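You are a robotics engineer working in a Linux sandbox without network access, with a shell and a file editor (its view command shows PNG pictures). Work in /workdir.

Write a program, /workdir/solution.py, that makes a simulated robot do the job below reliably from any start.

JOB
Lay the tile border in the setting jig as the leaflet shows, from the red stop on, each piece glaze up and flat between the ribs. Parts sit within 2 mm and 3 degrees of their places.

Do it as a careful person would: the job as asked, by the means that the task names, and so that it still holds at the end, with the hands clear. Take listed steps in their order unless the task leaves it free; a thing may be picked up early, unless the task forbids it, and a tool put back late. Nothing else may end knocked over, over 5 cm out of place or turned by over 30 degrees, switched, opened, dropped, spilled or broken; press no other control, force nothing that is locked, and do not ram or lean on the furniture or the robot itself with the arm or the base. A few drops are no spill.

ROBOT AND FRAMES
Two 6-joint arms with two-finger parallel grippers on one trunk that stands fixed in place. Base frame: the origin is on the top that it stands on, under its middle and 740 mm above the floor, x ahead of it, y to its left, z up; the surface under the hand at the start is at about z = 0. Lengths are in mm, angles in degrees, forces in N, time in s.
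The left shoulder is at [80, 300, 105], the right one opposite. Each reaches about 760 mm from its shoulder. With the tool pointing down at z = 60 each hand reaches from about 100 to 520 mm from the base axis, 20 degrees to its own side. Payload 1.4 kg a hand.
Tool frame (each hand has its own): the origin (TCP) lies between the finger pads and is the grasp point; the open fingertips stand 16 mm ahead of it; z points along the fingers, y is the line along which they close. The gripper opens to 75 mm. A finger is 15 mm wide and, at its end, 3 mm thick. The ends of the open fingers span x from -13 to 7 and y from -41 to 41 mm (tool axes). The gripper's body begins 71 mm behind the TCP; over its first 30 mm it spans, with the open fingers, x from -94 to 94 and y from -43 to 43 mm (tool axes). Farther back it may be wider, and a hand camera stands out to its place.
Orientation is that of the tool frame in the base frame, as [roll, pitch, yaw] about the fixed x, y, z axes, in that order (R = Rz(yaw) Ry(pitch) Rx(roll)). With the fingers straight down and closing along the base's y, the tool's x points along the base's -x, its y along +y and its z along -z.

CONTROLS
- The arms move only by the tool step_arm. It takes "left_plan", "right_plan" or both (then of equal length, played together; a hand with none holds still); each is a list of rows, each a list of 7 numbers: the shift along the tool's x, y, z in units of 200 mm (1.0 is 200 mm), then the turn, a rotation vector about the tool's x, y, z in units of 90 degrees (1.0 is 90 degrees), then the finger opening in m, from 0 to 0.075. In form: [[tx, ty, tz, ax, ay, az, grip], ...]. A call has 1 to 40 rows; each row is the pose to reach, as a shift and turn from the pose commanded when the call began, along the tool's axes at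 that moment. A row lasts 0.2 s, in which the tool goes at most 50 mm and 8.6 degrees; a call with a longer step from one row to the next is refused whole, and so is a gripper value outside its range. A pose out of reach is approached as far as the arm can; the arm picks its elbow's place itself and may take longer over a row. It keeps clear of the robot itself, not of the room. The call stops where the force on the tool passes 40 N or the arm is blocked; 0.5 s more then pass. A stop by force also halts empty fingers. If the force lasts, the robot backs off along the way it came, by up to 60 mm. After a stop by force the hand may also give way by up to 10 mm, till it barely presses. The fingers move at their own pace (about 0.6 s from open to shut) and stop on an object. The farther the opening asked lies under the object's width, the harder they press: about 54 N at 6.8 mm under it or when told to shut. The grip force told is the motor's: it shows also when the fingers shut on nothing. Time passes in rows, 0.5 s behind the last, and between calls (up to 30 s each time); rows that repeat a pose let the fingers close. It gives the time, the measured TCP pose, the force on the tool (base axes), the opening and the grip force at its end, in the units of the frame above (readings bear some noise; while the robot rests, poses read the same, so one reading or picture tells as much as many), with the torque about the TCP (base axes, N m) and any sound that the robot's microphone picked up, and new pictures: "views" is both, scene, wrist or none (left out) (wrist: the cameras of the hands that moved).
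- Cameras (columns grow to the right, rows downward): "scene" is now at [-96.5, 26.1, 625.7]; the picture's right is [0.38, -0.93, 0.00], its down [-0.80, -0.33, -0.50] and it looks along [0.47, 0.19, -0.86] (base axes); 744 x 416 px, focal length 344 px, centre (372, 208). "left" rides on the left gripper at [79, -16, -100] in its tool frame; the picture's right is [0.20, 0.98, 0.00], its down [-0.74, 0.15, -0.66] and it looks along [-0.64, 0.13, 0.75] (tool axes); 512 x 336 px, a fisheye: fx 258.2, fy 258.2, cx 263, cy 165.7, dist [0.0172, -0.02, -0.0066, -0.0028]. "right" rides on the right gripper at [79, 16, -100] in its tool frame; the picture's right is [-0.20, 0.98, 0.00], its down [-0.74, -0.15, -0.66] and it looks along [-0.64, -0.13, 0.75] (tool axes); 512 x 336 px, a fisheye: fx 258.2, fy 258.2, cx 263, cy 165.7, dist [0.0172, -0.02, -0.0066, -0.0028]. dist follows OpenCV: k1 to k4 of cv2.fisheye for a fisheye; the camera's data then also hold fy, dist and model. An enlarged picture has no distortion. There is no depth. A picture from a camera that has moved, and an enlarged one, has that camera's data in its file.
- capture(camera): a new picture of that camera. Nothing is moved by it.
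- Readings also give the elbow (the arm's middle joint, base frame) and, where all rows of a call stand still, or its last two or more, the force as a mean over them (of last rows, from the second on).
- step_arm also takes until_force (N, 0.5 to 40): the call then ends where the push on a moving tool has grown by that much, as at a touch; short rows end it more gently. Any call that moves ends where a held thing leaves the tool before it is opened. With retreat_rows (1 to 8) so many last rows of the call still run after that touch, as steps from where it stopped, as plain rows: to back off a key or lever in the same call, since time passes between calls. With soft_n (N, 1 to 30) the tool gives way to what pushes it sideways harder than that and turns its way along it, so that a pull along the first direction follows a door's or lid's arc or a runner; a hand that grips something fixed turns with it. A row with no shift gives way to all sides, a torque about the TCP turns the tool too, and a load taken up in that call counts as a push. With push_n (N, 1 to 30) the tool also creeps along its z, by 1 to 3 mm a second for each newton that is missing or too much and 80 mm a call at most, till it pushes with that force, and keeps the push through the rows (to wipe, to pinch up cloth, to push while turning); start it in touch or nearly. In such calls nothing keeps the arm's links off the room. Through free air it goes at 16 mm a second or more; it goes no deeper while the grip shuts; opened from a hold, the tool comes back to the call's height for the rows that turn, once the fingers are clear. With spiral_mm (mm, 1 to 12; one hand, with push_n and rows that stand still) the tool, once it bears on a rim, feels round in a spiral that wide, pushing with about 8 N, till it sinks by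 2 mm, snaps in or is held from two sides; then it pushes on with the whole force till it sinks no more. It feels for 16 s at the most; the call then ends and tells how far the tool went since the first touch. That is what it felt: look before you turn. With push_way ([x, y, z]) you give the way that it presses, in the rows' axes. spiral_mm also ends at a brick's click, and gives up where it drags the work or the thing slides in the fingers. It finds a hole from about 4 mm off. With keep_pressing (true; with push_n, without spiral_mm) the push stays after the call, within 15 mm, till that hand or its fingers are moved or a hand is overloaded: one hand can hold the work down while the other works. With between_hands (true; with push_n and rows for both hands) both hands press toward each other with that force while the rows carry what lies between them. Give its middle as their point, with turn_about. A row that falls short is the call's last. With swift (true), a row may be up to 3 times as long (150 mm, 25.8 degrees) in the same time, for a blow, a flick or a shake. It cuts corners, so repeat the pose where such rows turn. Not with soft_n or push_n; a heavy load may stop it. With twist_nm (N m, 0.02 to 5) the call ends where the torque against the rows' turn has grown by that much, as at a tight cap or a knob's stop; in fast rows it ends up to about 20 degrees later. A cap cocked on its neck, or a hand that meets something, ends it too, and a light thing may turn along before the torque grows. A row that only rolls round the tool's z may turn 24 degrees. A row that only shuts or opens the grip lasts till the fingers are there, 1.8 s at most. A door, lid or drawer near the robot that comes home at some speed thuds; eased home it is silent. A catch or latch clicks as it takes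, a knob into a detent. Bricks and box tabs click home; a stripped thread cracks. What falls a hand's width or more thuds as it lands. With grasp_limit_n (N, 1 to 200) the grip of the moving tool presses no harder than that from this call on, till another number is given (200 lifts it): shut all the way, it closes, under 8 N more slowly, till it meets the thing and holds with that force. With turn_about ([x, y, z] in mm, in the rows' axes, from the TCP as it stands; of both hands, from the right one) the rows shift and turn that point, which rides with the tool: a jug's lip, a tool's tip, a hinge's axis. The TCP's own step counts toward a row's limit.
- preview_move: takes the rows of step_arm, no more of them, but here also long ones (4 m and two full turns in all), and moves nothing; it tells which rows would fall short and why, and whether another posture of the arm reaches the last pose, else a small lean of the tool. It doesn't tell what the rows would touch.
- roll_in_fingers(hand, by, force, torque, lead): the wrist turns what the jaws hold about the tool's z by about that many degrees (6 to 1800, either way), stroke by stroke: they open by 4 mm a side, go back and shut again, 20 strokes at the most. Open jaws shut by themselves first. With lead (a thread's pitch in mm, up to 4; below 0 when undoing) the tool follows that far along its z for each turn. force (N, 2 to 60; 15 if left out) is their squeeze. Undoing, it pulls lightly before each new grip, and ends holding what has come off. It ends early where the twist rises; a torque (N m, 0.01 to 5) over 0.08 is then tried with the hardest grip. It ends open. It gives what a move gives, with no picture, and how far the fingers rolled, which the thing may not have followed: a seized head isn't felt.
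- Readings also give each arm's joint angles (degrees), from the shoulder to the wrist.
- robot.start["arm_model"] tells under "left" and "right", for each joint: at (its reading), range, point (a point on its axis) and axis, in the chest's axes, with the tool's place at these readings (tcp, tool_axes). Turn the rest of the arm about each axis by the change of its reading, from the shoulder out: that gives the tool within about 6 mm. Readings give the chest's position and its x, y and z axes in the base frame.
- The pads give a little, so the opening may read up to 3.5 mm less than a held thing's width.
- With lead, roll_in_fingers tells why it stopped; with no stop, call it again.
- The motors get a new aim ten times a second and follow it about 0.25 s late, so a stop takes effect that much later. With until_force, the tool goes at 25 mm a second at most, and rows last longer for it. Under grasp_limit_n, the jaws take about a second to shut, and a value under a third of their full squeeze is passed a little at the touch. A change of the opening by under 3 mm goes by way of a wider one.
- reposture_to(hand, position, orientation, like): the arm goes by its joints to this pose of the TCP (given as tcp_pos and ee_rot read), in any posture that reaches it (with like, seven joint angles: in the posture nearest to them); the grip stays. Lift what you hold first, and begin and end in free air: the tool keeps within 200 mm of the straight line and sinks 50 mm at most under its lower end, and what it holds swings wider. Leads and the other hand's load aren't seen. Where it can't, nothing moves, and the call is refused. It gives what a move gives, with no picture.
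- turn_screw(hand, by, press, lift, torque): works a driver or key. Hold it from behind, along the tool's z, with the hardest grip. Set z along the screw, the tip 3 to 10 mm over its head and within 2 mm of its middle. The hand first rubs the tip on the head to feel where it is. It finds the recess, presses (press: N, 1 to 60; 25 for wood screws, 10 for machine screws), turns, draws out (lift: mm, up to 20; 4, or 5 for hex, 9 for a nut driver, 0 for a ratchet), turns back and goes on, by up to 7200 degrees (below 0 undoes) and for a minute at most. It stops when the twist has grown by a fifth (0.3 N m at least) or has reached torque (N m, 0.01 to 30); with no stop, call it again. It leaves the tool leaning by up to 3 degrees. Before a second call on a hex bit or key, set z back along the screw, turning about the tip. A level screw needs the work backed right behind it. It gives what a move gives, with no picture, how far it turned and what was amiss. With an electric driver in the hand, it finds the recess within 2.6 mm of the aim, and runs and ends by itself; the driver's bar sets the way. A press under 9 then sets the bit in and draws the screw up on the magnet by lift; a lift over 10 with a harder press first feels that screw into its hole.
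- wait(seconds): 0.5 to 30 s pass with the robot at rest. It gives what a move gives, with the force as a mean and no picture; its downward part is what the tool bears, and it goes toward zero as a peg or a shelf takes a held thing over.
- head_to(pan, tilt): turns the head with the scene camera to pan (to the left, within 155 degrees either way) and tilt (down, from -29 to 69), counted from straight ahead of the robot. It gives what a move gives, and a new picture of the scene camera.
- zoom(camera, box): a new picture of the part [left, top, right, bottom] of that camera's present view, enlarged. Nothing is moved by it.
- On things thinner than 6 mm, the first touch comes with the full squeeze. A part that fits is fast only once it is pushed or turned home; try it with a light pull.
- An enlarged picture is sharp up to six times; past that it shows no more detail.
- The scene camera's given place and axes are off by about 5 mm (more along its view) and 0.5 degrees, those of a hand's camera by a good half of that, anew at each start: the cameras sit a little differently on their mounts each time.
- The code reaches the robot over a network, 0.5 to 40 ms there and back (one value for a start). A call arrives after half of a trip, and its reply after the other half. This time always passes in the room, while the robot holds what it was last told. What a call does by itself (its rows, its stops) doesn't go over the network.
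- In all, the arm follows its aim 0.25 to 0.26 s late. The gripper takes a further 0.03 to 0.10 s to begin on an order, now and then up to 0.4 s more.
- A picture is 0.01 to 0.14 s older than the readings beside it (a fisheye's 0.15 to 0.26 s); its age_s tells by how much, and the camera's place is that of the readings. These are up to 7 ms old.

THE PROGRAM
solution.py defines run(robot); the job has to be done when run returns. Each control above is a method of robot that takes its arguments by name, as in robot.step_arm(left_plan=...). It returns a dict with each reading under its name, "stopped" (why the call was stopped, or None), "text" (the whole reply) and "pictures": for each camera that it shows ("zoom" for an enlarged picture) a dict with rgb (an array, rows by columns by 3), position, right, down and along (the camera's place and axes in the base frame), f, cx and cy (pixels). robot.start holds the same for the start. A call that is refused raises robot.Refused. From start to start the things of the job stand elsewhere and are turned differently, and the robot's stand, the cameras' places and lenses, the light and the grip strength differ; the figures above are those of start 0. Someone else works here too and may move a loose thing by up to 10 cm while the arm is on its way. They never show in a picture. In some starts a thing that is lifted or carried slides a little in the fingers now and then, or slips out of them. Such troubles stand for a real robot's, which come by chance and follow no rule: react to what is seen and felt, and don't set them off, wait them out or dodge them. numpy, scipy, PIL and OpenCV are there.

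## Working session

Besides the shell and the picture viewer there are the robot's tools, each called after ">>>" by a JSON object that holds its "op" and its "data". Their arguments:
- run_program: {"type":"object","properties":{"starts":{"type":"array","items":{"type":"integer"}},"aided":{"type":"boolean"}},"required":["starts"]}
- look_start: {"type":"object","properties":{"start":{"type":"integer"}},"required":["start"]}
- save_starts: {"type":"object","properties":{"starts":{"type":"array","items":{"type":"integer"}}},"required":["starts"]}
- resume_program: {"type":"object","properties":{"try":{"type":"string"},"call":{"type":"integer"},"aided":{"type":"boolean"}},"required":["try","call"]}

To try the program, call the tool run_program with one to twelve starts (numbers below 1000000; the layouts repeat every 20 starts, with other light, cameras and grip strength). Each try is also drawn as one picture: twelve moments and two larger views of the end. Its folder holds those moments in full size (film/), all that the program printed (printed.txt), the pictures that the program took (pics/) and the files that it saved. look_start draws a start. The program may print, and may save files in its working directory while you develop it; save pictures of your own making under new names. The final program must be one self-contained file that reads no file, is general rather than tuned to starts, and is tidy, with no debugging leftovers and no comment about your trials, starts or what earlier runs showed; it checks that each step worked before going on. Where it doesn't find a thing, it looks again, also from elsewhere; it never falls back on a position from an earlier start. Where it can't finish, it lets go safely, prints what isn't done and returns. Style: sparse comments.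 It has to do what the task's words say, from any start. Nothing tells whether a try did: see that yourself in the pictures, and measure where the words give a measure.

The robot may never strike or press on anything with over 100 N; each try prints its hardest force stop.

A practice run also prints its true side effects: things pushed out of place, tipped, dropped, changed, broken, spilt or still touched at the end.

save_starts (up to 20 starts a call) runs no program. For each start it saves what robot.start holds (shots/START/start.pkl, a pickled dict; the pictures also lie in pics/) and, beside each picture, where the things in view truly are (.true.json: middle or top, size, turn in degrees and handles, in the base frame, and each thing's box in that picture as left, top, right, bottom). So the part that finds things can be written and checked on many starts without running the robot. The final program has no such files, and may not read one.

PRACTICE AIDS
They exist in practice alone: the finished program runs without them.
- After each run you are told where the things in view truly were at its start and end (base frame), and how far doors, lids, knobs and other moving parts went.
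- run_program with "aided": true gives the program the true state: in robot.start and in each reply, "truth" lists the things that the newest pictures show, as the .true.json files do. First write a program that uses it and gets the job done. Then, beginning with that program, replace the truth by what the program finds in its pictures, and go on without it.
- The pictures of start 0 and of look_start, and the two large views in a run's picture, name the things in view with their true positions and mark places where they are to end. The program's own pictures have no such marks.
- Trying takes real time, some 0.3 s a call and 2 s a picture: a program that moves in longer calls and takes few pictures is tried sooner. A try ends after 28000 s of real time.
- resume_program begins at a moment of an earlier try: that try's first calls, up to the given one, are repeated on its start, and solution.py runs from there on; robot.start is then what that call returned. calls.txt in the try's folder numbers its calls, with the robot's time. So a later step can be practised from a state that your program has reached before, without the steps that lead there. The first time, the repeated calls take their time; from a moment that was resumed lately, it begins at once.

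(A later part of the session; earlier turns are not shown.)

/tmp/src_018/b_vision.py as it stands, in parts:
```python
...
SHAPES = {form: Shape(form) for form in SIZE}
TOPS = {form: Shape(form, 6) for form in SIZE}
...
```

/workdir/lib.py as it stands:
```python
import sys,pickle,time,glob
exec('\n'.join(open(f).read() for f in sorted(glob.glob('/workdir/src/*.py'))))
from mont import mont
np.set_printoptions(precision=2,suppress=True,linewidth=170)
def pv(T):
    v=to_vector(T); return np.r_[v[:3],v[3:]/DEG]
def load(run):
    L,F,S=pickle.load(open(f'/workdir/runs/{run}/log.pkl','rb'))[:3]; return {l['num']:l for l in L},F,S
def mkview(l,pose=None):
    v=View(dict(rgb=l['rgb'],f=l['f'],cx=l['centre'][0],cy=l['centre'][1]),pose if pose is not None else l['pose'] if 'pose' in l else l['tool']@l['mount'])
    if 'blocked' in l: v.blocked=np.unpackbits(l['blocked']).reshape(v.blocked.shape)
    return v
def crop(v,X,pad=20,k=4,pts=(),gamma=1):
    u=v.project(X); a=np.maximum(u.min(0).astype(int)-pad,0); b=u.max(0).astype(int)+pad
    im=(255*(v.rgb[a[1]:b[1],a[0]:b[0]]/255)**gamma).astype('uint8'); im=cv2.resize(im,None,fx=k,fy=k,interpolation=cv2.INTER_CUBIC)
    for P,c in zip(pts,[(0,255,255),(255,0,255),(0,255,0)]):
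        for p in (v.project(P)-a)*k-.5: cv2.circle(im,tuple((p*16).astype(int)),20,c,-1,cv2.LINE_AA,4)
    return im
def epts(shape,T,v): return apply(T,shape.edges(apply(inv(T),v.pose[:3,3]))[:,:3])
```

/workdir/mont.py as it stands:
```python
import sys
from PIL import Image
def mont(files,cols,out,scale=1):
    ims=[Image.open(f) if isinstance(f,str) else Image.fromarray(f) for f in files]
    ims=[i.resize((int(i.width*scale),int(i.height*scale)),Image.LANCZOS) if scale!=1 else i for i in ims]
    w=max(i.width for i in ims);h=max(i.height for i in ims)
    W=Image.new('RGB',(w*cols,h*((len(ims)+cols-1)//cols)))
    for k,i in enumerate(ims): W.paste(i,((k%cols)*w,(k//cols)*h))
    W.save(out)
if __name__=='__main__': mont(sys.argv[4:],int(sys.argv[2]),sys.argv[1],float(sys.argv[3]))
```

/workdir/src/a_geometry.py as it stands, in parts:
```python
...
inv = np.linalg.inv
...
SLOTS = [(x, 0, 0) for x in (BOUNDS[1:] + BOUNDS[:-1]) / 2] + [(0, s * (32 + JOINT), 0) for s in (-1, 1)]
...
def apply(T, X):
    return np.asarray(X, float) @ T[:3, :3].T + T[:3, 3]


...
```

```bash
cd /workdir && for s in 11 16 18; do echo "=== $s"; awk '/LAID 7/{f=1} f' runs/020_start$s/dbg.txt | grep -E "TROUBLE|PICK|PUT|STOPPED|TEXT|INSERT|EXAMINE|FEEL|LOCATE|RETRIEVE|ODD|SLID|LAID|inspect" | sed -e 's/black pencil liner//; s/black liner//; s/  */ /g' | cut -c1-200; done
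```

```text
=== 11
[933] LAID 7 [ 0.77 -0.19 0. 0. 0. 89.64] TRUE green square tile [0.1 0. ] z[22.0, 34.0] tilt 0
[948] PICK call 520 right [ 382.08 -228.81 4. ] spin 180 tilt 0
[986] PUT call 529 [140. -20. 0.]
[1007] PICK call 541 left [139.13 -19.96 0. ] spin 0 tilt 0
[1056] inspect [-0.33 -0.93 33.41 -0.23 -0.2 0.37] tips 9.0 [-0.8 -0.3 0.9 0.1 -0. 0.1] TRUE [ 0. -0.6] z[54.0, 76.0] tilt 0
[1060] inspect [-6.07 -0. 19.68 -0.21 1.85 0.11] tips 9.2 [-0.9 -0.3 0.8 0.1 0.1 0.1] TRUE [-5. 0.4] z[36.0, 68.0] tilt 2
[1072] INSERT True [ 0.45 -0.21 2.8 0.26 0.75 0.24]
[1084] TROUBLE the liner is not in its place call 586 pic 88
[1098] RETRIEVE call 596 left [332.14 163.42 28. ]
[1134] LOCATE [346.75 165.46 22.57 -3.5 -2.29 90.5 ] rough [332.14 163.42 28. ] TRUE [335.0, 160.0, 33.0] yaw 90.0 tilt 0 z [22.0, 44.0]
[1152] PUT call 612 [155. 0. 0.]
[1171] PICK call 623 left [154.67 -2.11 0. ] spin 180 tilt 0
[1192] inspect [-5.35 1.14 35.11 0.38 0.11 0.19] tips 9.0 [-2.9 0.2 1.3 -0.1 -0.1 -0. ] TRUE [ 6. -1.6] z[57.0, 79.0] tilt 0
[1196] inspect [-6.15 -0.22 19.8 0.09 1.45 0.13] tips 9.5 [-3.4 0.2 0.8 -0.1 -0.6 0.1] TRUE [6. 0.4] z[37.0, 69.0] tilt 2
[1205] INSERT True [ 0.27 0.53 4.01 0.16 1.22 -0.15]
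[1216] EXAMINE [ 0. -0.43 -1.24 0.4 -0.61 -0.26] [1.12 0.44] TRUE [0. 0.4] z[22.0, 44.0] tilt 0
[1229] FEEL ends [-0.61 -1.44] TRUE [0. 0.4] z[22.0, 44.0] tilt 0
[1229] LAID 8 [ -0. 0.43 0. 0. 0. 179.74] TRUE [0. 0.4] z[22.0, 44.0] tilt 0
[1241] PICK call 672 right [ 382.73 -174.15 4. ] spin 180 tilt 8
[1278] PUT call 682 [155. 0. 0.]
[1298] PICK call 694 left [154.77 0.99 0. ] spin 180 tilt 0
[1324] TROUBLE the is not where it was call 702 pic 101
[1341] RETRIEVE call 713 left [153.8 -5.99 0. ]
[1380] LOCATE [163.63 -2.42 3.09 -2.94 -0.15 40.69] rough [153.8 -5.99 0. ] TRUE [148.0, -6.0, 11.0] yaw 40.0 tilt 0 z [0.0, 22.0]
[1398] PUT call 729 [200. 200. 0.]
[1429] PICK call 743 left [201.65 200.3 0. ] spin 0 tilt 8
[1444] TROUBLE the is not where it was call 749 pic 105
[1462] RETRIEVE call 760 left [198.44 208.56 0. ]
[1501] LOCATE [202.39 202.61 1.68 1.23 0.54 60.01] rough [198.44 208.56 0. ] TRUE [194.0, 204.0, 11.0] yaw -121.0 tilt 0 z [0.0, 22.0]
[1518] PUT call 775 [200. 0. 0.]
[1547] PICK call 789 left [199.66 -1.2 0. ] spin 0 tilt 8
[1570] inspect [ 3.4 -3.63 35.34 0.02 0. 0.16] tips 8.4 [ 3.3 -0.2 1.4 0.1 -0.2 -0. ] TRUE [ 4. -2.4] z[56.0, 79.0] tilt 0
[1574] inspect [-5.86 -1.08 19.76 -0.22 2.1 0.11] tips 8.6 [ 4.6 -0.1 1.2 0. 0.1 0.2] TRUE [-5. -0.4] z[36.0, 67.0] tilt 2
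[1585] INSERT True [ 1.14 -0.45 3.63 -0.43 0.79 0.32]
[1596] EXAMINE [ 0.01 -1.3 2.5 1.46 0.9 0.02] [1.38 5.11] TRUE [0. 0.6] z[22.0, 44.0] tilt 0
[1609] FEEL ends [-0.93 -0.28] TRUE [0. 0.6] z[22.0, 44.0] tilt 0
[1609] LAID 9 [ 0.01 -1.3 0. 0. 0. 0.03] TRUE [0. 0.6] z[22.0, 44.0] tilt 0
=== 16
[730] LAID 7 [-0.62 -0.37 0. 0. 0. -0.11] TRUE green square tile [0.1 0. ] z[22.0, 34.0] tilt 0
[730] PICK call 415 left [ 318.98 -131.12 4. ] spin 0 tilt 16
[786] inspect [29.99 5.2 31.94 0.89 -0.84 0.18] tips 13.5 SLID [24.4 -0. -3.3 0. 0.4 -0.1] TRUE [31. 5.4] z[52.0, 79.0] tilt 1
[792] inspect [-6.37 1.15 22.13 0.38 1.45 0.05] tips 13.0 SLID [23.8 0. -2.7 0.1 0.2 -0.3] TRUE [-5. 1.4] z[39.0, 70.0] tilt 2
[805] INSERT False [-0.08 0.64 3.62 0.56 1.05 0.09]
[808] inspect [ 5.43 -0.49 21.02 0.04 -2.17 0.42] tips 12.3 SLID [23. -0.1 -1.8 0.1 -0.3 0. ] TRUE [7. 0.4] z[34.0, 73.0] tilt 3
[818] INSERT True [-1.6 -1.03 1.56 -0.1 -0.88 -0.12]
[830] TROUBLE the liner is not in its place call 471 pic 78
[844] RETRIEVE call 481 left [274.49 200.67 28. ]
[879] LOCATE [283.54 209.37 17.72 -1.29 -1.05 89.74] rough [274.49 200.67 28. ] TRUE [284.0, 210.0, 33.0] yaw 90.0 tilt 0 z [22.0, 44.0]
[909] PUT call 506 [140. 20. 0.]
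[938] PICK call 518 left [139.32 18.34 0. ] spin 0 tilt 8
[940] TROUBLE the is not where it was call 520 pic 81
[958] RETRIEVE call 531 left [141.8 19.31 0. ]
[993] LOCATE [144.9 25.76 4.55 -1.97 -0.21 60.2 ] rough [141.8 19.31 0. ] TRUE [146.0, 23.0, 11.0] yaw -119.0 tilt 0 z [0.0, 22.0]
[1011] PUT call 547 [155. 240. 0.]
[1030] PICK call 557 left [154.38 239.24 0. ] spin 180 tilt 0
[1032] TEXT 560 ["left hand out of reach, approached as far as the arm can: row 1 (row 1: the arm would meet the robot's body; short by 8.0 mm and 0.0 degrees)"]
[1032] TROUBLE the fingers met something beside the call 560 pic 84
[1050] RETRIEVE call 572 left [153.53 226.19 0. ]
[1088] LOCATE [153.21 236.78 0.24 -1.45 1.57 79.65] rough [153.53 226.19 0. ] TRUE [155.0, 234.0, 11.0] yaw -100.0 tilt 0 z [0.0, 22.0]
[1098] TEXT 582 ["left hand out of reach, approached as far as the arm can: row 1 (row 1: the arm would meet the robot's body; short by 10.0 mm and 0.0 degrees)"]
[1108] PUT call 588 [95. 20. 0.]
[1127] PICK call 598 left [95.53 16.53 0. ] spin 180 tilt 0
[1150] inspect [-6.65 -0.35 33.64 0.18 -0.26 0.32] tips 9.9 [-4.6 0.1 0.2 -0. -0.3 0.1] TRUE [8. 1.4] z[55.0, 78.0] tilt 0
[1156] inspect [-6.79 -0.6 19.67 0.14 1.97 0.06] tips 10.0 [-3. 0.1 0.1 0. -0.4 0.2] TRUE [8. 0.4] z[36.0, 71.0] tilt 2
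[1165] INSERT True [ 2.08 0.21 2.62 -0.4 1.02 0.17]
[1176] EXAMINE [-0. -0.5 -0.93 0.56 -0.65 -0.19] [1.01 0.91] TRUE [0. 0.4] z[22.0, 44.0] tilt 0
[1191] FEEL ends [-0.82 -1.2 ] TRUE [0. 0.4] z[22.0, 44.0] tilt 0
[1191] LAID 8 [ 0. 0.5 0. 0. 0. 179.81] TRUE [0. 0.4] z[22.0, 44.0] tilt 0
[1203] PICK call 650 right [ 319.02 -184.72 4. ] spin 0 tilt 0
[1241] PUT call 661 [140. 20. 0.]
[1249] STOPPED step_arm 665 stopped in row 17 (right hand): the held thing left the tool; the commanded pose is now the measured one
[1249] TROUBLE the is not in the fingers call 665 pic 96
[1266] ODD [264.0, -67.0, 27.0] yaw 32.0 tilt 1 [12.0, 41.0]
[1266] PICK call 677 left [266.77 -69.63 4. ] spin 180 tilt 8
[1302] TROUBLE the fingers met something beside the call 685 pic 97
[1323] ODD [264.0, -67.0, 27.0] yaw 32.0 tilt 1 [12.0, 41.0]
[1323] PICK call 697 left [291.24 -55.3 4. ] spin 180 tilt 0
[1357] TROUBLE the fingers met something beside the call 704 pic 98
[1377] ODD [265.0, -67.0, 27.0] yaw 31.0 tilt 1 [12.0, 41.0]
[1377] RETRIEVE call 715 right [267.17 -69.68 4. ]
[1416] LOCATE [249.19 -72.38 19.78 -0.53 -1.58 30.53] rough [267.17 -69.68 4. ] TRUE [265.0, -67.0, 27.0] yaw 31.0 tilt 1 z [12.0, 41.0]
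[1434] PUT call 731 [140. 120. 0.]
[1452] PICK call 741 left [140.87 120.12 0. ] spin 180 tilt 8
[1502] inspect [-4.08 3.89 30.67 0.37 -0.14 0.33] tips 11.0 [-0.3 -0.1 -0.7 0. -0.1 0.2] TRUE [ 5. -4.4] z[54.0, 76.0] tilt 0
[1507] inspect [-5.35 2.6 21.1 0. 2.21 0.04] tips 9.3 [ 0.2 0.2 1. -0. -0.1 0.2] TRUE [ 6. -1.4] z[37.0, 71.0] tilt 2
[1525] INSERT True [ 1.47 -0.01 4.14 -0.14 1.33 0.12]
[1536] EXAMINE [ 0. 0.66 0.34 -0.95 -0.85 -0. ] [0.67 2.76] TRUE [0. 0.6] z[22.0, 44.0] tilt 0
[1549] FEEL ends [-1.45 -1.31] TRUE [0. 0.6] z[22.0, 44.0] tilt 0
[1549] LAID 9 [ -0. -0.66 0. -0. -0. -179.99] TRUE [0. 0.6] z[22.0, 44.0] tilt 0
=== 18
[944] LAID 7 [ 0.6 -0.04 0. 0. 0. -0.05] TRUE green square tile [0.1 0. ] z[22.0, 34.0] tilt 0
[960] PICK call 529 right [ 388.29 -220.89 4. ] spin 0 tilt 0
[1002] PUT call 540 [140. -20. 0.]
[1022] PICK call 551 left [140.39 -19.24 0. ] spin 180 tilt 0
[1072] inspect [-7.52 1.66 35.8 0.33 0.06 -0.08] tips 10.1 [-4.1 0.2 1. -0. -0.2 0. ] TRUE [ 8. -1.6] z[58.0, 80.0] tilt 0
[1076] inspect [-6.13 0.09 21.1 0.12 1.71 0.08] tips 10.4 [-4.3 0.2 0.7 -0. -0.4 0. ] TRUE [ 6. -0.6] z[39.0, 71.0] tilt 2
[1088] INSERT True [ 0.44 0. 1.49 -0.39 0.92 -0.08]
[1099] TROUBLE the liner is not in its place call 596 pic 88
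[1114] RETRIEVE call 606 right [ 377.95 -149.93 10. ]
[1149] LOCATE [ 373.5 -163.02 3.33 0.45 0.01 0.52] rough [ 377.95 -149.93 10. ] TRUE [371.0, -167.0, 15.0] yaw 0.0 tilt 0 z [4.0, 26.0]
[1169] PUT call 621 [170. 20. 0.]
[1190] PICK call 634 left [169.05 19.33 0. ] spin 180 tilt 8
[1237] TROUBLE the cannot be made out in the fingers call 656 pic 94
[1237] PUT call 656 [172.53 17.47 -0.61]
[1270] RETRIEVE call 675 left [179.18 20.25 0. ]
[1317] LOCATE [168.07 14.13 3.77 -0.22 1.66 61.08] rough [179.18 20.25 0. ] TRUE [165.0, 18.0, 11.0] yaw 60.0 tilt 0 z [0.0, 22.0]
[1338] PUT call 693 [185. 180. 0.]
[1340] STOPPED step_arm 694 stopped in row 4 (left hand): the held thing left the tool; the commanded pose is now the measured one
[1340] TROUBLE the is not in the fingers call 694 pic 96
[1358] RETRIEVE call 706 left [177.52 17.07 0. ]
[1406] LOCATE [166.03 11.28 4.4 -0.02 1.45 60.3 ] rough [177.52 17.07 0. ] TRUE [164.0, 16.0, 11.0] yaw 60.0 tilt 0 z [0.0, 22.0]
[1424] PUT call 722 [185. 160. 0.]
[1459] RETRIEVE call 744 left [337.7 168.8 28. ]
[1497] LOCATE [343.8 170.7 20.27 -1.4 -1.08 90.91] rough [337.7 168.8 28. ] TRUE [335.0, 160.0, 33.0] yaw 90.0 tilt 0 z [22.0, 44.0]
[1528] PUT call 771 [170. 0. 0.]
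[1553] PICK call 784 left [171.39 -1.45 0. ] spin 180 tilt 8
[1559] TROUBLE the is not where it was call 789 pic 102
[1577] RETRIEVE call 800 left [177.36 -5.68 0. ]
[1614] LOCATE [177.31 2.86 3.37 -1.81 -0.05 39.68] rough [177.36 -5.68 0. ] TRUE [163.0, -8.0, 11.0] yaw -141.0 tilt 0 z [0.0, 22.0]
[1632] PUT call 816 [155. 220. 0.]
[1651] PICK call 827 left [194.08 175.63 0. ] spin 180 tilt 8
[1653] TROUBLE the is not where it was call 829 pic 105
[1671] RETRIEVE call 840 left [194.06 174.56 0. ]
[1705] LOCATE [190.48 169.14 0.67 0.75 0.91 59.7 ] rough [194.06 174.56 0. ] TRUE [183.0, 163.0, 11.0] yaw 59.0 tilt 0 z [0.0, 22.0]
[1722] PUT call 855 [185. -20. 0.]
[1752] PICK call 869 left [155.24 218.02 0. ] spin 180 tilt 8
[1757] TEXT 872 ["left hand out of reach, approached as far as the arm can: row 2 (row 2: the arm would meet the robot's body; short by 8.0 mm and 0.0 degrees)"]
[1757] TROUBLE the fingers met something beside the call 872 pic 108
```

```bash
cd /workdir && grep -A3 -E "^\[(107[2-9]|108[0-4])\]" runs/020_start11/dbg.txt | grep fit | head; grep -E "fit#(101|105) " runs/020_start11/dbg.txt; grep -E "fit#(77|78|81) " runs/020_start16/dbg.txt; grep -E "fit#(87|88|93|94|102|105) " runs/020_start18/dbg.txt; python mont.py /tmp/m.png 3 0.75 runs/020_start11/h087.jpg runs/020_start11/h088.jpg runs/020_start11/h101.jpg runs/020_start11/h105.jpg runs/020_start16/h081.jpg runs/020_start18/h102.jpg; python -c "
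from PIL import Image; print(Image.open('/tmp/m.png').size, Image.open('runs/020_start11/h087.jpg').size)"
```

```text
[1077]    fit#87 jig sup 0.87/158 [ 0.4  -0.11  0.47  0.09  0.02  0.11]
[1084]    fit#88 jig sup 0.77/111 [ 0.45  0.07 -0.06  0.11  0.14  0.51]
[1084]    fit#87 liner sup 0.58/45 [ 0.    0.52 -3.34 -1.94  0.52 -0.17]
[1134]    fit#89 liner sup 0.54/129 [-4.29  2.45  9.59 -2.88  3.04 -0.46]
[1324]    fit#101 liner sup 0.50/48 [ 0.   10.41 -0.09 -0.    0.    0.36]
[1444]    fit#105 liner sup 0.33/21 [-0.    0.11  0.02 -0.   -0.01  0.05]
[822]    fit#77 jig sup 0.82/117 [-0.15  0.05 -0.02  0.02  0.03  0.06]
[830]    fit#78 jig sup 0.83/125 [ 0.95 -0.38  0.77  0.08  0.03  0.  ]
[830]    fit#77 liner sup 0.57/54 [-0.    0.51 -3.51 -2.07  0.96  0.15]
[940]    fit#81 liner sup 0.53/36 [ 0.    1.31  0.02 -0.   -0.    0.21]
[1092]    fit#87 jig sup 0.85/157 [ 0.44 -0.69  0.46 -0.04  0.08 -0.04]
[1099]    fit#88 jig sup 0.82/110 [-0.47 -0.01  0.38  0.06 -0.16  0.2 ]
[1099]    fit#87 liner sup 0.52/42 [-0.01  0.85  1.17 -2.64 -1.23  0.18]
[1237]    fit#93 jig sup 0.94/102 [-0.24 -0.17  1.11  0.02  0.08 -0.01]
[1237]    fit#94 jig sup 0.90/117 [ 3.21 -1.41  1.42  0.55  0.32 -0.11]
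[1237]    fit#93 liner sup 0.59/68 [ 8.46  0.08  0.61 -0.01 -0.12  0.01]
[1237]    fit#93 liner sup 0.59/69 [ 8.49  0.13  0.84 -0.05 -0.18  0.04]
[1559]    fit#102 liner sup 0.24/29 [-0.    0.42 -0.04 -0.01 -0.17 -1.09]
[1653]    fit#105 liner sup 0.23/53 [ 0.16 -3.33 -0.   -0.   -0.    1.19]
(1152, 768) (512, 512)
```

View /tmp/m.png

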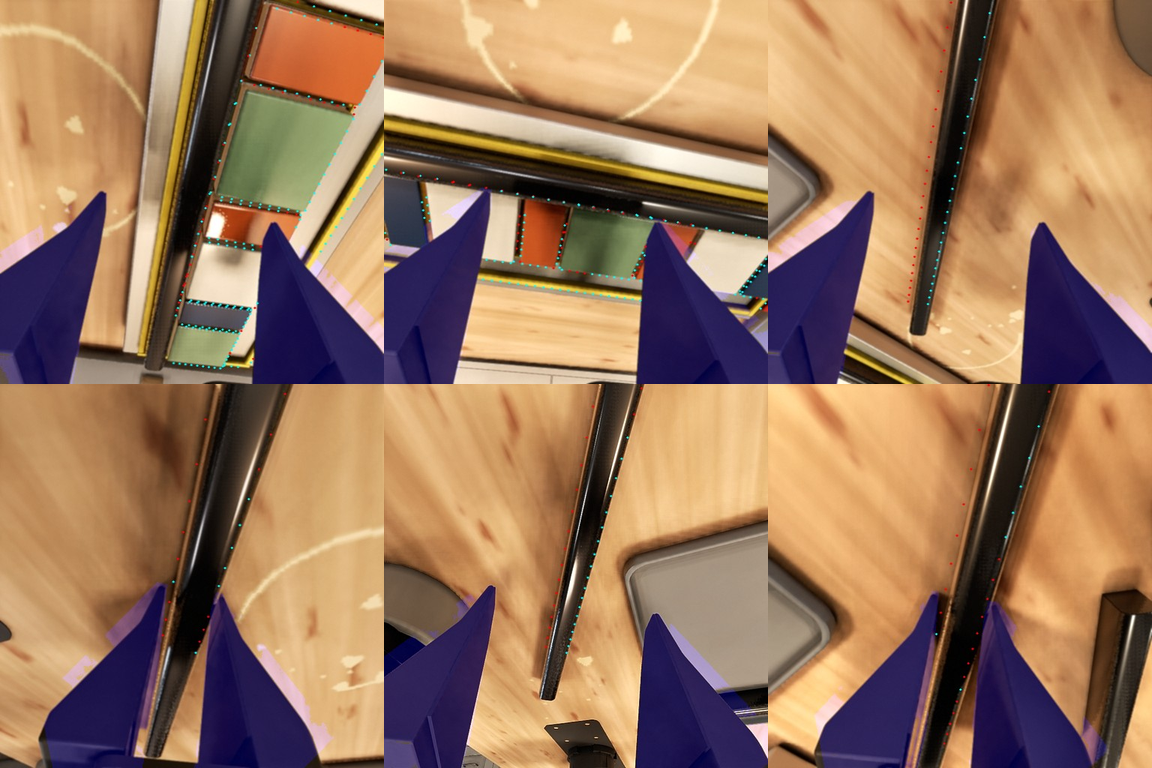

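```bash
cd /workdir && for s in 11 18; do echo "=== $s"; awk '/PICK.*orange/{f=1} f{print} /LAID 2/{exit}' runs/020_start$s/dbg.txt | grep -E "TROUBLE|PICK|PUT|STOPPED|TEXT|INSERT|EXAMINE|FEEL|LOCATE|RETRIEVE|ODD|SLID|LAID|inspect" | sed -e 's/orange narrow tile//; s/  */ /g' | cut -c1-200 | head -24; done; grep -c "INSERT False" runs/020_*/dbg.txt
```

```text
=== 11
[254] PICK call 123 left orange narrow [463.66 425.77 4. ] spin 180 tilt 0
[289] inspect [-2.08 1.01 24.97 0.17 0.03 -0.4 ] tips 4.3 [-0.7 -0.2 -0.5 0.1 0. -0.2] TRUE [-2.4 1. ] z[47.0, 59.0] tilt 0
[292] inspect [ 0.32 -0.04 16.36 0.16 -0.03 0.19] tips 3.9 [-0.4 0.1 -0.1 -0.1 0. -0.1] TRUE [0.6 0. ] z[38.0, 50.0] tilt 0
[297] INSERT True [ 0.26 0.7 1.98 0.37 -0.01 -0.21]
[308] EXAMINE [ 0.8 -0.56 -1.01 -1.02 -1.38 0.26] [ 0.91 -0.3 ] TRUE [0.6 0. ] z[22.0, 34.0] tilt 0
[308] LAID 2 [ 0.8 -0.56 0. 0. 0. 0.28] TRUE [0.6 0. ] z[22.0, 34.0] tilt 0
=== 18
[271] PICK call 135 left orange narrow [461.08 524.16 4. ] spin 180 tilt 8
[296] inspect [-0.32 2.64 26.69 0.44 0.17 -0.18] tips 4.1 [-0.4 -0.2 -0.2 0.1 0. -0.1] TRUE [-0.4 3. ] z[49.0, 61.0] tilt 1
[299] inspect [ 1.38 -0.18 16.65 0. 0.05 -0.42] tips 4.2 [-0.5 -0.3 -0.3 0.2 0.1 -0.2] TRUE [1.6 0. ] z[39.0, 51.0] tilt 0
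[312] INSERT True [ 0.28 0.22 0.96 0.1 -0.06 -0.03]
[323] EXAMINE [ 0.24 0.01 -0.2 -0.42 0.1 0.4 ] [ 0.4 -0.01] TRUE [0.6 0. ] z[22.0, 34.0] tilt 0
[323] LAID 2 [0.24 0.01 0. 0. 0. 0.4 ] TRUE [0.6 0. ] z[22.0, 34.0] tilt 0
runs/020_start10/dbg.txt:2
runs/020_start11/dbg.txt:5
runs/020_start13/dbg.txt:0
runs/020_start15/dbg.txt:2
runs/020_start16/dbg.txt:1
runs/020_start17/dbg.txt:1
runs/020_start18/dbg.txt:5
runs/020_start19/dbg.txt:2
runs/020_start5/dbg.txt:7
runs/020_start6/dbg.txt:0
runs/020_start7/dbg.txt:0
runs/020_start8/dbg.txt:0
```

```bash
cd /workdir && for s in 11 18; do echo "=== $s"; awk '/LAID 3/{f=1} f{print} /LAID 4/{exit}' runs/020_start$s/dbg.txt | grep -E "TROUBLE|PICK|PUT|STOPPED|TEXT|INSERT|EXAMINE|FEEL|LOCATE|RETRIEVE|ODD|SLID|LAID|inspect" | sed -e 's/orange narrow tile//; s/  */ /g' | cut -c1-170 | head -26; done
```

```text
=== 11
[356] LAID 3 [ -0.11 0.04 0. -0. -0. -179.98] TRUE green square tile [0.7 0. ] z[22.0, 34.0] tilt 0
[370] PICK call 197 right orange narrow [485.07 -98.96 4. ] spin 180 tilt 0
[411] PUT call 209 [155. 0. 0.]
[433] PICK call 220 left orange narrow [155.49 1.19 0. ] spin 180 tilt 0
[476] inspect [-0.05 -2.46 23.33 0.13 0.17 -0.32] tips 4.8 [-0.4 -0.3 -0.1 0.1 -0. 0.1] TRUE [ 0.8 -2. ] z[46.0, 58.0] tilt 0
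[478] inspect [ 0.14 -0.39 16.54 0.25 0.13 -0.31] tips 4.8 [-0.5 -0.3 -0.1 0.1 0. 0.1] TRUE [0.8 0. ] z[39.0, 51.0] tilt 0
[487] INSERT True [-0.31 0.55 1.57 0.34 0.12 0.09]
[498] EXAMINE [-0.88 -0.87 1.48 -4.73 6.93 2.84] [2.28 4.8 ] TRUE [-0.2 0. ] z[22.0, 34.0] tilt 0
[514] inspect [ 0.76 -0.28 12.87 0.18 -0.37 0.33] tips 4.7 [ 0.1 0.5 -0.2 0.4 -0.5 0.6] TRUE [ 0.8 -1. ] z[31.0, 49.0] tilt 8
[522] INSERT False [ 0.85 0.46 3.46 0.19 -0.45 -0.07]
[525] inspect [-0.78 0.05 14. -0.15 0.15 0.01] tips 4.8 [-0.1 0.3 -0.4 0.5 -0.4 0.6] TRUE [-1.2 0. ] z[32.0, 49.0] tilt 7
[533] INSERT False [ 0.42 1.28 3.46 0.44 -0.25 -0.02]
[535] inspect [-0.08 -0.1 14.32 -0.31 -0.04 0.13] tips 4.7 [ 0. 0.4 -0.3 0.4 -0.4 0.7] TRUE [-0.2 -1. ] z[33.0, 50.0] tilt 7
[548] INSERT False [ 1. 0.77 3.64 0.48 0.06 -0.09]
[550] inspect [ 0.87 -0.49 13.4 -0.38 -0.07 -0.08] tips 4.6 [ 0.1 0.6 -0.1 0.4 -0.4 0.7] TRUE [ 0.8 -1. ] z[32.0, 48.0] tilt 7
[562] INSERT False [ 0.66 2.23 4.75 0.79 -0.1 0.4 ]
[565] inspect [-0.79 -0.35 14.33 -0.19 0.16 0.47] tips 4.7 [ 0. 0.5 -0.2 0.5 -0.4 0.8] TRUE [-1.2 -1. ] z[33.0, 50.0] tilt 7
[574] INSERT False [ 0.25 0.35 3.07 0.01 -0.02 0.06]
[574] TROUBLE the orange narrow does not go into its place call 318 pic 50
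[574] PUT call 318 [163.14 -1.76 0.19]
[611] RETRIEVE call 342 right orange narrow [159.31 -1.36 0. ]
[650] LOCATE [154.87 0.91 -0.94 -1.34 -1.53 20.75] rough [159.31 -1.36 0. ] TRUE [153.0, -1.0, 6.0] yaw 22.0 tilt 0 z [0.0, 12.0]
[667] PUT call 357 [230. 20. 0.]
[688] PICK call 368 left orange narrow [229.74 19.81 0. ] spin 180 tilt 8
[732] inspect [-1.51 -0.02 26.46 -0.13 -0.33 0.22] tips 3.4 [-0.7 -0. 0. 0.1 -0.1 0. ] TRUE [1.8 0. ] z[49.0, 61.0] tilt 0
[735] inspect [-0.65 0.31 16.56 -0.25 0.05 -0.2 ] tips 3.4 [-0.6 0.1 0.1 0. -0.1 0.1] TRUE [0.8 0. ] z[39.0, 51.0] tilt 0
=== 18
[371] LAID 3 [ 1.04 -0.39 0. 0. 0. 90.12] TRUE green square tile [0.7 0. ] z[22.0, 34.0] tilt 0
[385] PICK call 212 right orange narrow [488.66 -87.93 4. ] spin 180 tilt 8
[429] PUT call 224 [170. 0. 0.]
[448] PICK call 235 left orange narrow [170.24 1.18 0. ] spin 180 tilt 0
[497] inspect [ 1.91 -1.96 24.48 -0.14 0.36 -0.66] tips 4.6 [ 0.8 -0.3 -0.5 -0. 0.1 -0.1] TRUE [ 2.8 -2. ] z[47.0, 59.0] tilt 0
[500] inspect [-0.16 0.12 16.86 0.3 0. -0.2 ] tips 4.5 [ 0.8 -0.2 -0.4 0. 0.1 -0.1] TRUE [-0.2 0. ] z[39.0, 51.0] tilt 0
[505] INSERT True [ 0.02 0.05 1.65 0.2 -0.19 -0. ]
[516] EXAMINE [ 0.45 0.84 2.96 1.7 5.1 -0.87] [1.01 4.68] TRUE [-0.2 0. ] z[22.0, 34.0] tilt 0
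[532] inspect [ 2.28 -0.27 14.91 -0.03 -0.12 -0.37] tips 4.3 [ 0. 0.6 -0.3 -0.3 -0.4 -0.3] TRUE [ 0.8 -1. ] z[32.0, 47.0] tilt 5
[539] INSERT False [ 1.62 1.27 4. 0.54 -0.54 -0.16]
[542] inspect [-0.43 -0.29 14.39 -0.12 -0.13 0.26] tips 4.3 [ 0.1 0.7 -0.3 -0.3 -0.4 -0.3] TRUE [-2.2 -1. ] z[31.0, 47.0] tilt 5
[554] INSERT False [ 1.92 1.21 4.12 0.74 -0.65 -0.12]
[557] inspect [ 0.18 -0.42 13.97 -0.07 -0.1 0.14] tips 4.2 [ 0.1 0.8 -0.2 -0.4 -0.4 -0.2] TRUE [-1.2 -2. ] z[31.0, 46.0] tilt 5
[567] INSERT False [ 0.6 1.74 4.14 0.32 -0.01 -0.15]
[569] inspect [ 0.44 0.12 13.91 -0.05 0.13 -0.4 ] tips 4.4 [-0. 0.5 -0.4 -0.2 -0.3 -0.4] TRUE [-1.2 -1. ] z[31.0, 46.0] tilt 5
[578] INSERT False [ 0.69 1.39 3.92 0.63 -0.3 0.01]
[581] inspect [-0.06 0.13 15.3 -0.18 -0.04 0. ] tips 4.5 [-0.1 0.3 -0.5 -0.1 -0.3 -0.4] TRUE [-1.2 -1. ] z[32.0, 48.0] tilt 5
[588] INSERT False [ 1.39 1.33 4.07 0.3 -0.36 0.01]
[588] TROUBLE the orange narrow does not go into its place call 330 pic 50
[588] PUT call 330 [175.49 3.61 -0.23]
[630] RETRIEVE call 355 right orange narrow [180.35 -1.51 0. ]
[666] LOCATE [171.33 1.87 -1.6 6.55 -1.73 159.69] rough [180.35 -1.51 0. ] TRUE [166.0, -3.0, 6.0] yaw -20.0 tilt 0 z [0.0, 12.0]
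[685] PUT call 371 [125. -60. 0.]
[699] PICK call 379 left orange narrow [124.6 -60.64 0. ] spin 180 tilt 0
[747] inspect [-1.56 -1.72 21.9 -0.16 0.24 -0.2 ] tips 4.2 [-0.9 -0.2 -0.2 -0.1 -0. -0.1] TRUE [-1.2 -2. ] z[44.0, 56.0] tilt 1
[750] inspect [-1.25 -0.31 13.47 0.04 0.37 0.17] tips 4.3 [-1. -0.3 -0.3 0.3 0. -0.2] TRUE [-1.2 0. ] z[35.0, 48.0] tilt 1
```

```bash
cd /workdir && grep -E "^\[(49[0-9])\].*fit" runs/020_start11/dbg.txt; grep -E "^\[(50[5-9]|51[0-6])\].*fit" runs/020_start18/dbg.txt; python - <<'P'
from lib import *
ims=[]
for run in ('020_start11','020_start18'):
    L,F,S=load(run)
    f=[f for f in F if f[1]=='narrow' and len(f[4])==2 and f[2]==6 and abs(f[3][0,3]-SLOTS[4][0])<3][0]
    print(f[0],[n for n,_ in f[4]],pv(inv(f[3])@f[-1]))
    for n,pose in f[4]:
        v=mkview(L[n],pose)
        ims.append(crop(v,apply(f[3],SHAPES['narrow'].hull.points),25,4,[epts(TOPS['narrow'],f[3],v),epts(TOPS['narrow'],f[-1],v)]))
from PIL import Image
fs=[]
for i,im in enumerate(ims): Image.fromarray(im).save(f'/tmp/c{i}.png'); fs.append(f'/tmp/c{i}.png'); print(im.shape)
W=max(i.shape[1] for i in ims);H=max(i.shape[0] for i in ims)
M=Image.new('RGB',(2*W,2*H))
for i,im in enumerate(ims): M.paste(Image.fromarray(im),((i%2)*W,(i//2)*H))
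M.thumbnail((1400,1400)); M.save('/tmp/m.png')
P
```

```text
[492]    fit#44 jig sup 0.90/225 [ 0.4  -0.17  0.22  0.02 -0.14 -0.06]
[498]    fit#45 jig sup 0.92/172 [ 0.26 -0.68  0.5  -0.34 -0.21 -0.15]
[498]    fit#44 narrow sup 0.70/118 [-0.86 -0.87  1.48 -4.73  6.93  2.84]
[509]    fit#44 jig sup 0.89/227 [ 1.37 -0.55 -0.22 -0.07 -0.23 -0.2 ]
[516]    fit#45 jig sup 0.97/181 [-0.15 -0.69  0.43 -0.25 -0.15 -0.16]
[516]    fit#44 narrow sup 0.70/118 [ 0.48  0.84  2.96  1.7   5.1  -0.87]
44 [44, 45] [-0.86 -0.87  1.48 -4.73  6.93  2.84]
44 [44, 45] [ 0.48  0.84  2.96  1.7   5.1  -0.87]
(580, 788, 3)
(732, 532, 3)
(572, 780, 3)
(720, 536, 3)
```

View /tmp/m.png

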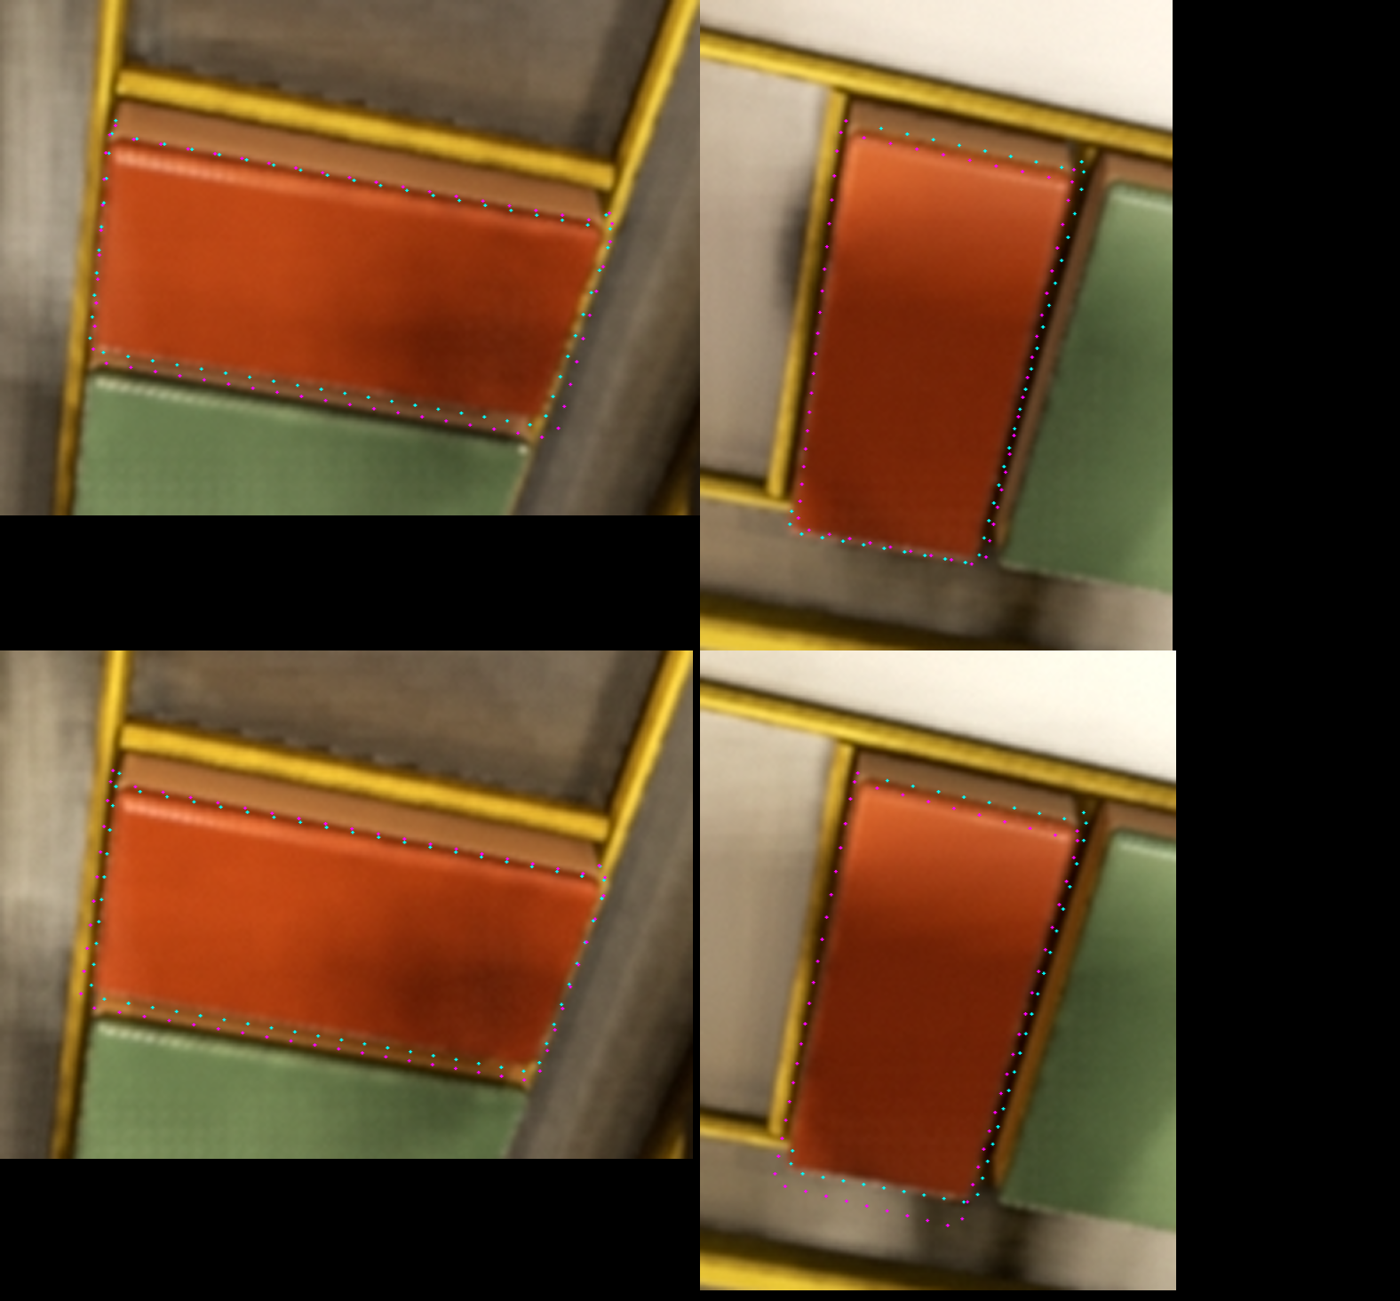

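```bash
cd /workdir && for s in 6 17 19; do echo "=== $s"; awk '/LAID 7/{f=1} f' runs/020_start$s/dbg.txt | grep -E "TROUBLE|PICK|PUT|STOPPED|TEXT|INSERT|FEEL|LOCATE|RETRIEVE|ODD|LAID|inspect" | sed -e 's/black pencil liner//; s/black liner//; s/  */ /g' | cut -c1-170 | uniq -f1 | head -32; done; echo; awk '/LAID 7/{f=1} f' runs/020_start7/dbg.txt | grep survey | tail -2;  awk '/LAID 7/{f=1} f' runs/020_start17/dbg.txt | grep survey | tail -2
```

```text
=== 6
[612] LAID 7 [-0.08 0.03 0. 0. 0. -0.05] TRUE green square tile [-0.61 0.09] z[22.0, 34.0] tilt 0
[612] PICK call 341 right [ 364.31 -559.25 4. ] spin 0 tilt 8
[638] inspect [-1.84 -2.31 32.69 0.28 0.49 0.05] tips 11.1 [ 0.2 -0. 0. 0.1 0.3 0.1] TRUE [2.55 2.12] z[55.0, 78.0] tilt 0
[643] inspect [-8.91 0.58 20.37 0.1 2.34 0.28] tips 11.1 [-0.2 0. -0. -0. 0.5 0.2] TRUE [8.1 0.32] z[38.0, 70.0] tilt 2
[652] INSERT True [0.27 0.57 0.36 0.44 0.75 0.06]
[677] FEEL ends [-0.52 -1.8 ] TRUE [ 0.08 -0.5 ] z[22.0, 44.0] tilt 0
[677] LAID 8 [ 0. -0.26 0. -0. -0. -179.89] TRUE [ 0.08 -0.5 ] z[22.0, 44.0] tilt 0
[677] PICK call 384 right [ 369.44 -613.57 4. ] spin 0 tilt 8
[700] STOPPED step_arm 400 stopped in row 1 (right hand): the held thing left the tool; the commanded pose is now the measured one
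[700] TROUBLE the is not in the fingers call 400 pic 76
[714] ODD [370.0, -589.0, 12.0] yaw 5.0 tilt 90 [4.0, 20.0]
[714] PICK call 411 right [ 367.55 -592.93 4. ] spin 0 tilt 8
[740] TROUBLE the is not where it was call 417 pic 78
[755] ODD [370.0, -588.0, 12.0] yaw 5.0 tilt 90 [4.0, 20.0]
[755] RETRIEVE call 427 right [ 367.02 -592.51 4. ]
[784] LOCATE [ 354.44 -590.1 12.25 0.78 0.32 5.47] rough [ 367.02 -592.51 4. ] TRUE [370.0, -588.0, 12.0] yaw 5.0 tilt 90 z [4.0, 20.0]
[801] TROUBLE the did not come between the fingers call 440 pic 80
[814] ODD [370.0, -588.0, 12.0] yaw 5.0 tilt 90 [4.0, 20.0]
[814] PICK call 450 right [ 367.36 -593.89 4. ] spin 0 tilt 8
[842] TROUBLE the is not where it was call 457 pic 82
[856] ODD [370.0, -588.0, 12.0] yaw 5.0 tilt 90 [4.0, 20.0]
[856] PICK call 467 right [ 367.8 -591.54 4. ] spin 0 tilt 8
[883] TROUBLE the fingers met something beside the call 472 pic 83
[897] ODD [370.0, -588.0, 12.0] yaw 5.0 tilt 90 [4.0, 20.0]
[897] PICK call 482 right [ 366.3 -592.1 4. ] spin 0 tilt 8
[927] TROUBLE the fingers met something beside the call 488 pic 84
[941] ODD [370.0, -588.0, 12.0] yaw 5.0 tilt 90 [4.0, 20.0]
[941] PICK call 498 right [ 366.92 -591.11 4. ] spin 0 tilt 16
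[969] TROUBLE the is not where it was call 505 pic 86
=== 17
[597] LAID 7 [ -0.18 0.09 0. 0. 0. -89.96] TRUE green square tile [ 0.2 -0.46] z[22.0, 34.0] tilt 0
[597] PICK call 347 left [ 322.93 -132.21 4. ] spin 0 tilt 24
[604] TROUBLE the is not where it was call 350 pic 62
[622] RETRIEVE call 361 right [ 322.66 -132.09 4. ]
[664] LOCATE [ 322.74 -128.06 7.52 -2.09 0.02 0.21] rough [ 322.66 -132.09 4. ] TRUE [325.0, -127.0, 15.0] yaw 0.0 tilt 0 z [4.0, 26.0]
[683] PUT call 377 [215. 80. 0.]
[702] PICK call 388 left [215.22 79.64 0. ] spin 0 tilt 8
[748] TROUBLE the cannot be made out in the fingers call 410 pic 68
[748] PUT call 410 [215.21 78.98 0.14]
[778] TROUBLE no is in sight and in reach call 429 pic 68
[802] PICK call 436 left [246.91 74.4 0. ] spin 0 tilt 0
[827] TROUBLE the is not where it was call 440 pic 69
[844] TROUBLE no is in sight and in reach call 451 pic 69
[866] TROUBLE no is in sight and in reach call 458 pic 69
[886] TROUBLE no is in sight and in reach call 465 pic 69
=== 19
[641] LAID 7 [ 0.06 0.28 0. -0. -0. -90.31] TRUE green square tile [ 0.13 -0.73] z[22.0, 34.0] tilt 0
[641] PICK call 352 right [ 321.49 -198.02 4. ] spin 0 tilt 8
[687] inspect [-0.62 -2.07 33.79 0.18 -0.16 0.22] tips 10.5 [ 0.3 -0.4 0. 0.2 -0.1 0.2] TRUE [-1.35 -1.63] z[56.0, 79.0] tilt 0
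[691] inspect [-6.58 1.32 20.32 -0.08 1.73 -0.06] tips 10.5 [ 0.1 -0.4 -0. 0.2 -0.3 0.3] TRUE [-7.41 1.27] z[38.0, 71.0] tilt 2
[705] INSERT True [ 2. -0.25 1.3 -0.2 0.66 -0.01]
[729] FEEL ends [-1.29 -0.61] TRUE [ 0.63 -0.59] z[22.0, 44.0] tilt 0
[729] LAID 8 [-0. 0.67 0. 0. 0. 0.22] TRUE [ 0.63 -0.59] z[22.0, 44.0] tilt 0
[729] PICK call 403 right [ 302.57 -405.24 0. ] spin 180 tilt 8
[737] TROUBLE the is not where it was call 406 pic 71
[749] RETRIEVE call 416 right [ 300.85 -405.69 0. ]
[779] LOCATE [ 293.27 -408.63 2.54 0.9 3.61 160.07] rough [ 300.85 -405.69 0. ] TRUE [313.0, -409.0, 11.0] yaw -20.0 tilt 0 z [0.0, 22.0]
[800] PUT call 432 [260. -20. 0.]
[823] PICK call 444 left [261.56 -19.24 0. ] spin 180 tilt 8
[854] TROUBLE the is not where it was call 456 pic 75
[872] PICK call 467 left [281.94 -15.27 0. ] spin 0 tilt 16
[906] TROUBLE the is not where it was call 475 pic 77
[925] RETRIEVE call 486 left [269.49 -13.69 0. ]
[965] LOCATE [270.19 -18.56 3.17 1.48 -0.09 0.14] rough [269.49 -13.69 0. ] TRUE [282.0, -17.0, 11.0] yaw 0.0 tilt 0 z [0.0, 22.0]
[984] PUT call 502 [260. 200. 0.]
[1003] PICK call 513 left [260.87 199.4 0. ] spin 0 tilt 8
[1004] TROUBLE the is not where it was call 515 pic 80
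[1020] RETRIEVE call 526 left [254.35 204.69 10. ]
[1052] LOCATE [260.91 199.13 2.59 0.32 -0.56 -0.38] rough [254.35 204.69 10. ] TRUE [272.0, 201.0, 11.0] yaw 0.0 tilt 0 z [0.0, 22.0]
[1073] PUT call 543 [290. 260. 0.]
[1091] PICK call 554 left [291.05 259.36 0. ] spin 0 tilt 8
[1092] TROUBLE the is not where it was call 556 pic 83
[1106] RETRIEVE call 566 left [292.36 254.79 0. ]
[1138] LOCATE [287.03 260.14 -2.28 1.6 -0.66 0. ] rough [292.36 254.79 0. ] TRUE [303.0, 261.0, 11.0] yaw 0.0 tilt 0 z [0.0, 22.0]
[1138] TROUBLE the is out of reach call 572 pic 85
[1152] RETRIEVE call 581 left [309.35 254.77 0. ]
[1184] LOCATE [298.86 260.51 -3.38 2.39 -0.25 0.09] rough [309.35 254.77 0. ] TRUE [303.0, 261.0, 11.0] yaw 0.0 tilt 0 z [0.0, 22.0]
[1204] PUT call 596 [260. -20. 0.]

[742] survey jig [316.96 206.65] -91 far 481 black liner 282,-306,0; white narrow 293,-51,4; grey square 439,616,4
[758] survey jig [317.72 206.04] -91 far 602 black liner 281,-307,0; white narrow 293,-52,4; grey square 439,615,4; grey narrow 578,-758,4
[866] survey jig [308.9  189.24] -2 far 483 ASKEW black liner 213,74,0; black liner 325,-283,0; white narrow 288,-60,4; grey square 405,576,4
[886] survey jig [310.66 190.53] -2 far 569 ASKEW black liner 214,74,0; black liner 327,-284,0; white narrow 290,-60,4; grey square 407,578,4; white narrow 555,330,0
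```

```bash
cd /workdir && awk '/LAID 8/{f=1} f' runs/020_start10/dbg.txt | grep -B4 "TROUBLE" | grep -E "fit|TROU" | head -12; grep -B12 "could not be calibrated" runs/020_start6/dbg.txt | cut -c1-150;  grep -B8 "met something beside" runs/020_start15/dbg.txt | cut -c1-150; grep -h -A3 "INSERT True" runs/0*/dbg.txt | grep -c EXAM; grep -h "EXAMINE.*tile" runs/0*/dbg.txt | grep -v "z\[22.0, 34.0\] tilt 0" | wc -l;  grep -h "EXAMINE.*tile" runs/0*/dbg.txt | wc -l
```

```text
[1047]    fit#80 jig sup 0.90/83 [ 0.82 -0.6   1.09 -0.05 -0.1  -0.14]
[1047]    fit#81 jig sup 0.94/103 [ 0.48  0.06 -0.42 -0.03  0.14  0.06]
[1047]    fit#80 liner sup 0.47/72 [ 2.91  0.08  0.16 -0.   -0.43 -0.22]
[1047]    fit#80 liner sup 0.42/71 [-15.73   0.1   -0.06  -0.05  -0.47  -0.24]
[1047] TROUBLE the black liner cannot be made out in the fingers call 561 pic 81
[1196]    fit#86 jig sup 0.93/147 [-1.83  0.63  1.42 -0.02 -0.3   0.36]
[1196]    fit#87 jig sup 0.93/123 [ 0.59 -1.46 -2.44 -0.26  0.52 -0.15]
[1196]    fit#86 liner sup 0.54/81 [-7.43 -0.1   0.2   0.05 -0.63  0.21]
[1196]    fit#86 liner sup 0.53/81 [-7.55 -0.12  0.35  0.17 -0.65  0.23]
[1196] TROUBLE the black liner cannot be made out in the fingers call 628 pic 87
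[1326]    fit#92 jig sup 0.85/89 [ 1.48 -0.37 -0.16  0.03  0.25 -0.26]
[1326]    fit#93 jig sup 0.88/91 [ 0.92  0.61 -0.22 -0.08  0.13  0.11]
[19] survey jig [ 368.17 -280.36] 167 far 548 black liner 370,-614,4; black liner 365,-560,4; white narrow 324,-491,4; white square 330,154,4; white s
[52]    fit#1 jig sup 0.81/244 [-26.02 -20.82 -12.53   0.06  -2.85   1.44]
[55]    fit#2 jig sup 0.95/275 [21.32 -4.38 -5.36 -0.58 -0.75  0.39]
[58]    fit#3 jig sup 0.67/262 [ 1.98  2.71 -2.48  0.65 -0.33 -0.51]
[60]    fit#4 jig sup 0.72/223 [-2.39  1.35  1.93 -0.05  0.01 -0.18]
[63]    fit#5 jig sup 0.67/250 [ 0.   -1.46 -2.92 -0.21 -0.21  0.01]
[65]    fit#6 jig sup 0.90/256 [ 6.93 -1.99  3.43  0.3   0.85 -0.04]
[65] TROUBLE the left arm could not be calibrated call 28 pic 6
[922]    fit#72 square sup 0.86/158 [ 0.87 -0.67  0.36 -0.19  1.3  -0.  ]
[922]   EXAMINE [ 0.61 -0.67  0.36 -0.19  1.3  -0.  ] [0.67 0.99] TRUE green square tile [0.1 0. ] z[22.0, 34.0] tilt 0
[922] LAID 7 [ 0.61 -0.67  0.    0.    0.   -0.  ] TRUE green square tile [0.1 0. ] z[22.0, 34.0] tilt 0
[938] survey jig [356.8  157.98] -90 far 513 black liner 351,-251,4; black liner 353,-158,4; white narrow 313,-91,4; grey square 422,565,4
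[938] PICK call 482 right black liner [ 351.09 -251.28    4.  ] spin 0 tilt 0
[968]    fit#74 liner sup 0.63/43 [  0.   -11.12   0.41   0.02   0.06   0.54]
[971]   settle True 2 [ 0.47 -0.27  0.03  0.   -0.04  0.16]
[973]   touch 8.2 1
[973] TROUBLE the fingers met something beside the black liner call 488 pic 74
0
3
185
```

```bash
cd /workdir && python - <<'P'
from PIL import Image
fs=['020_start10/h080','020_start10/h081','020_start17/h067','020_start17/h068','020_start15/h074','020_start6/h078']
M=Image.new('RGB',(1536,1024))
for i,f in enumerate(fs):
    im=Image.open(f'runs/{f}.jpg'); print(im.size); im.thumbnail((512,512)); M.paste(im,((i%3)*512,(i//3)*512))
M.save('/tmp/m.png')
P
```

```text
(512, 512)
(744, 416)
(512, 512)
(744, 416)
(512, 512)
(512, 512)
```

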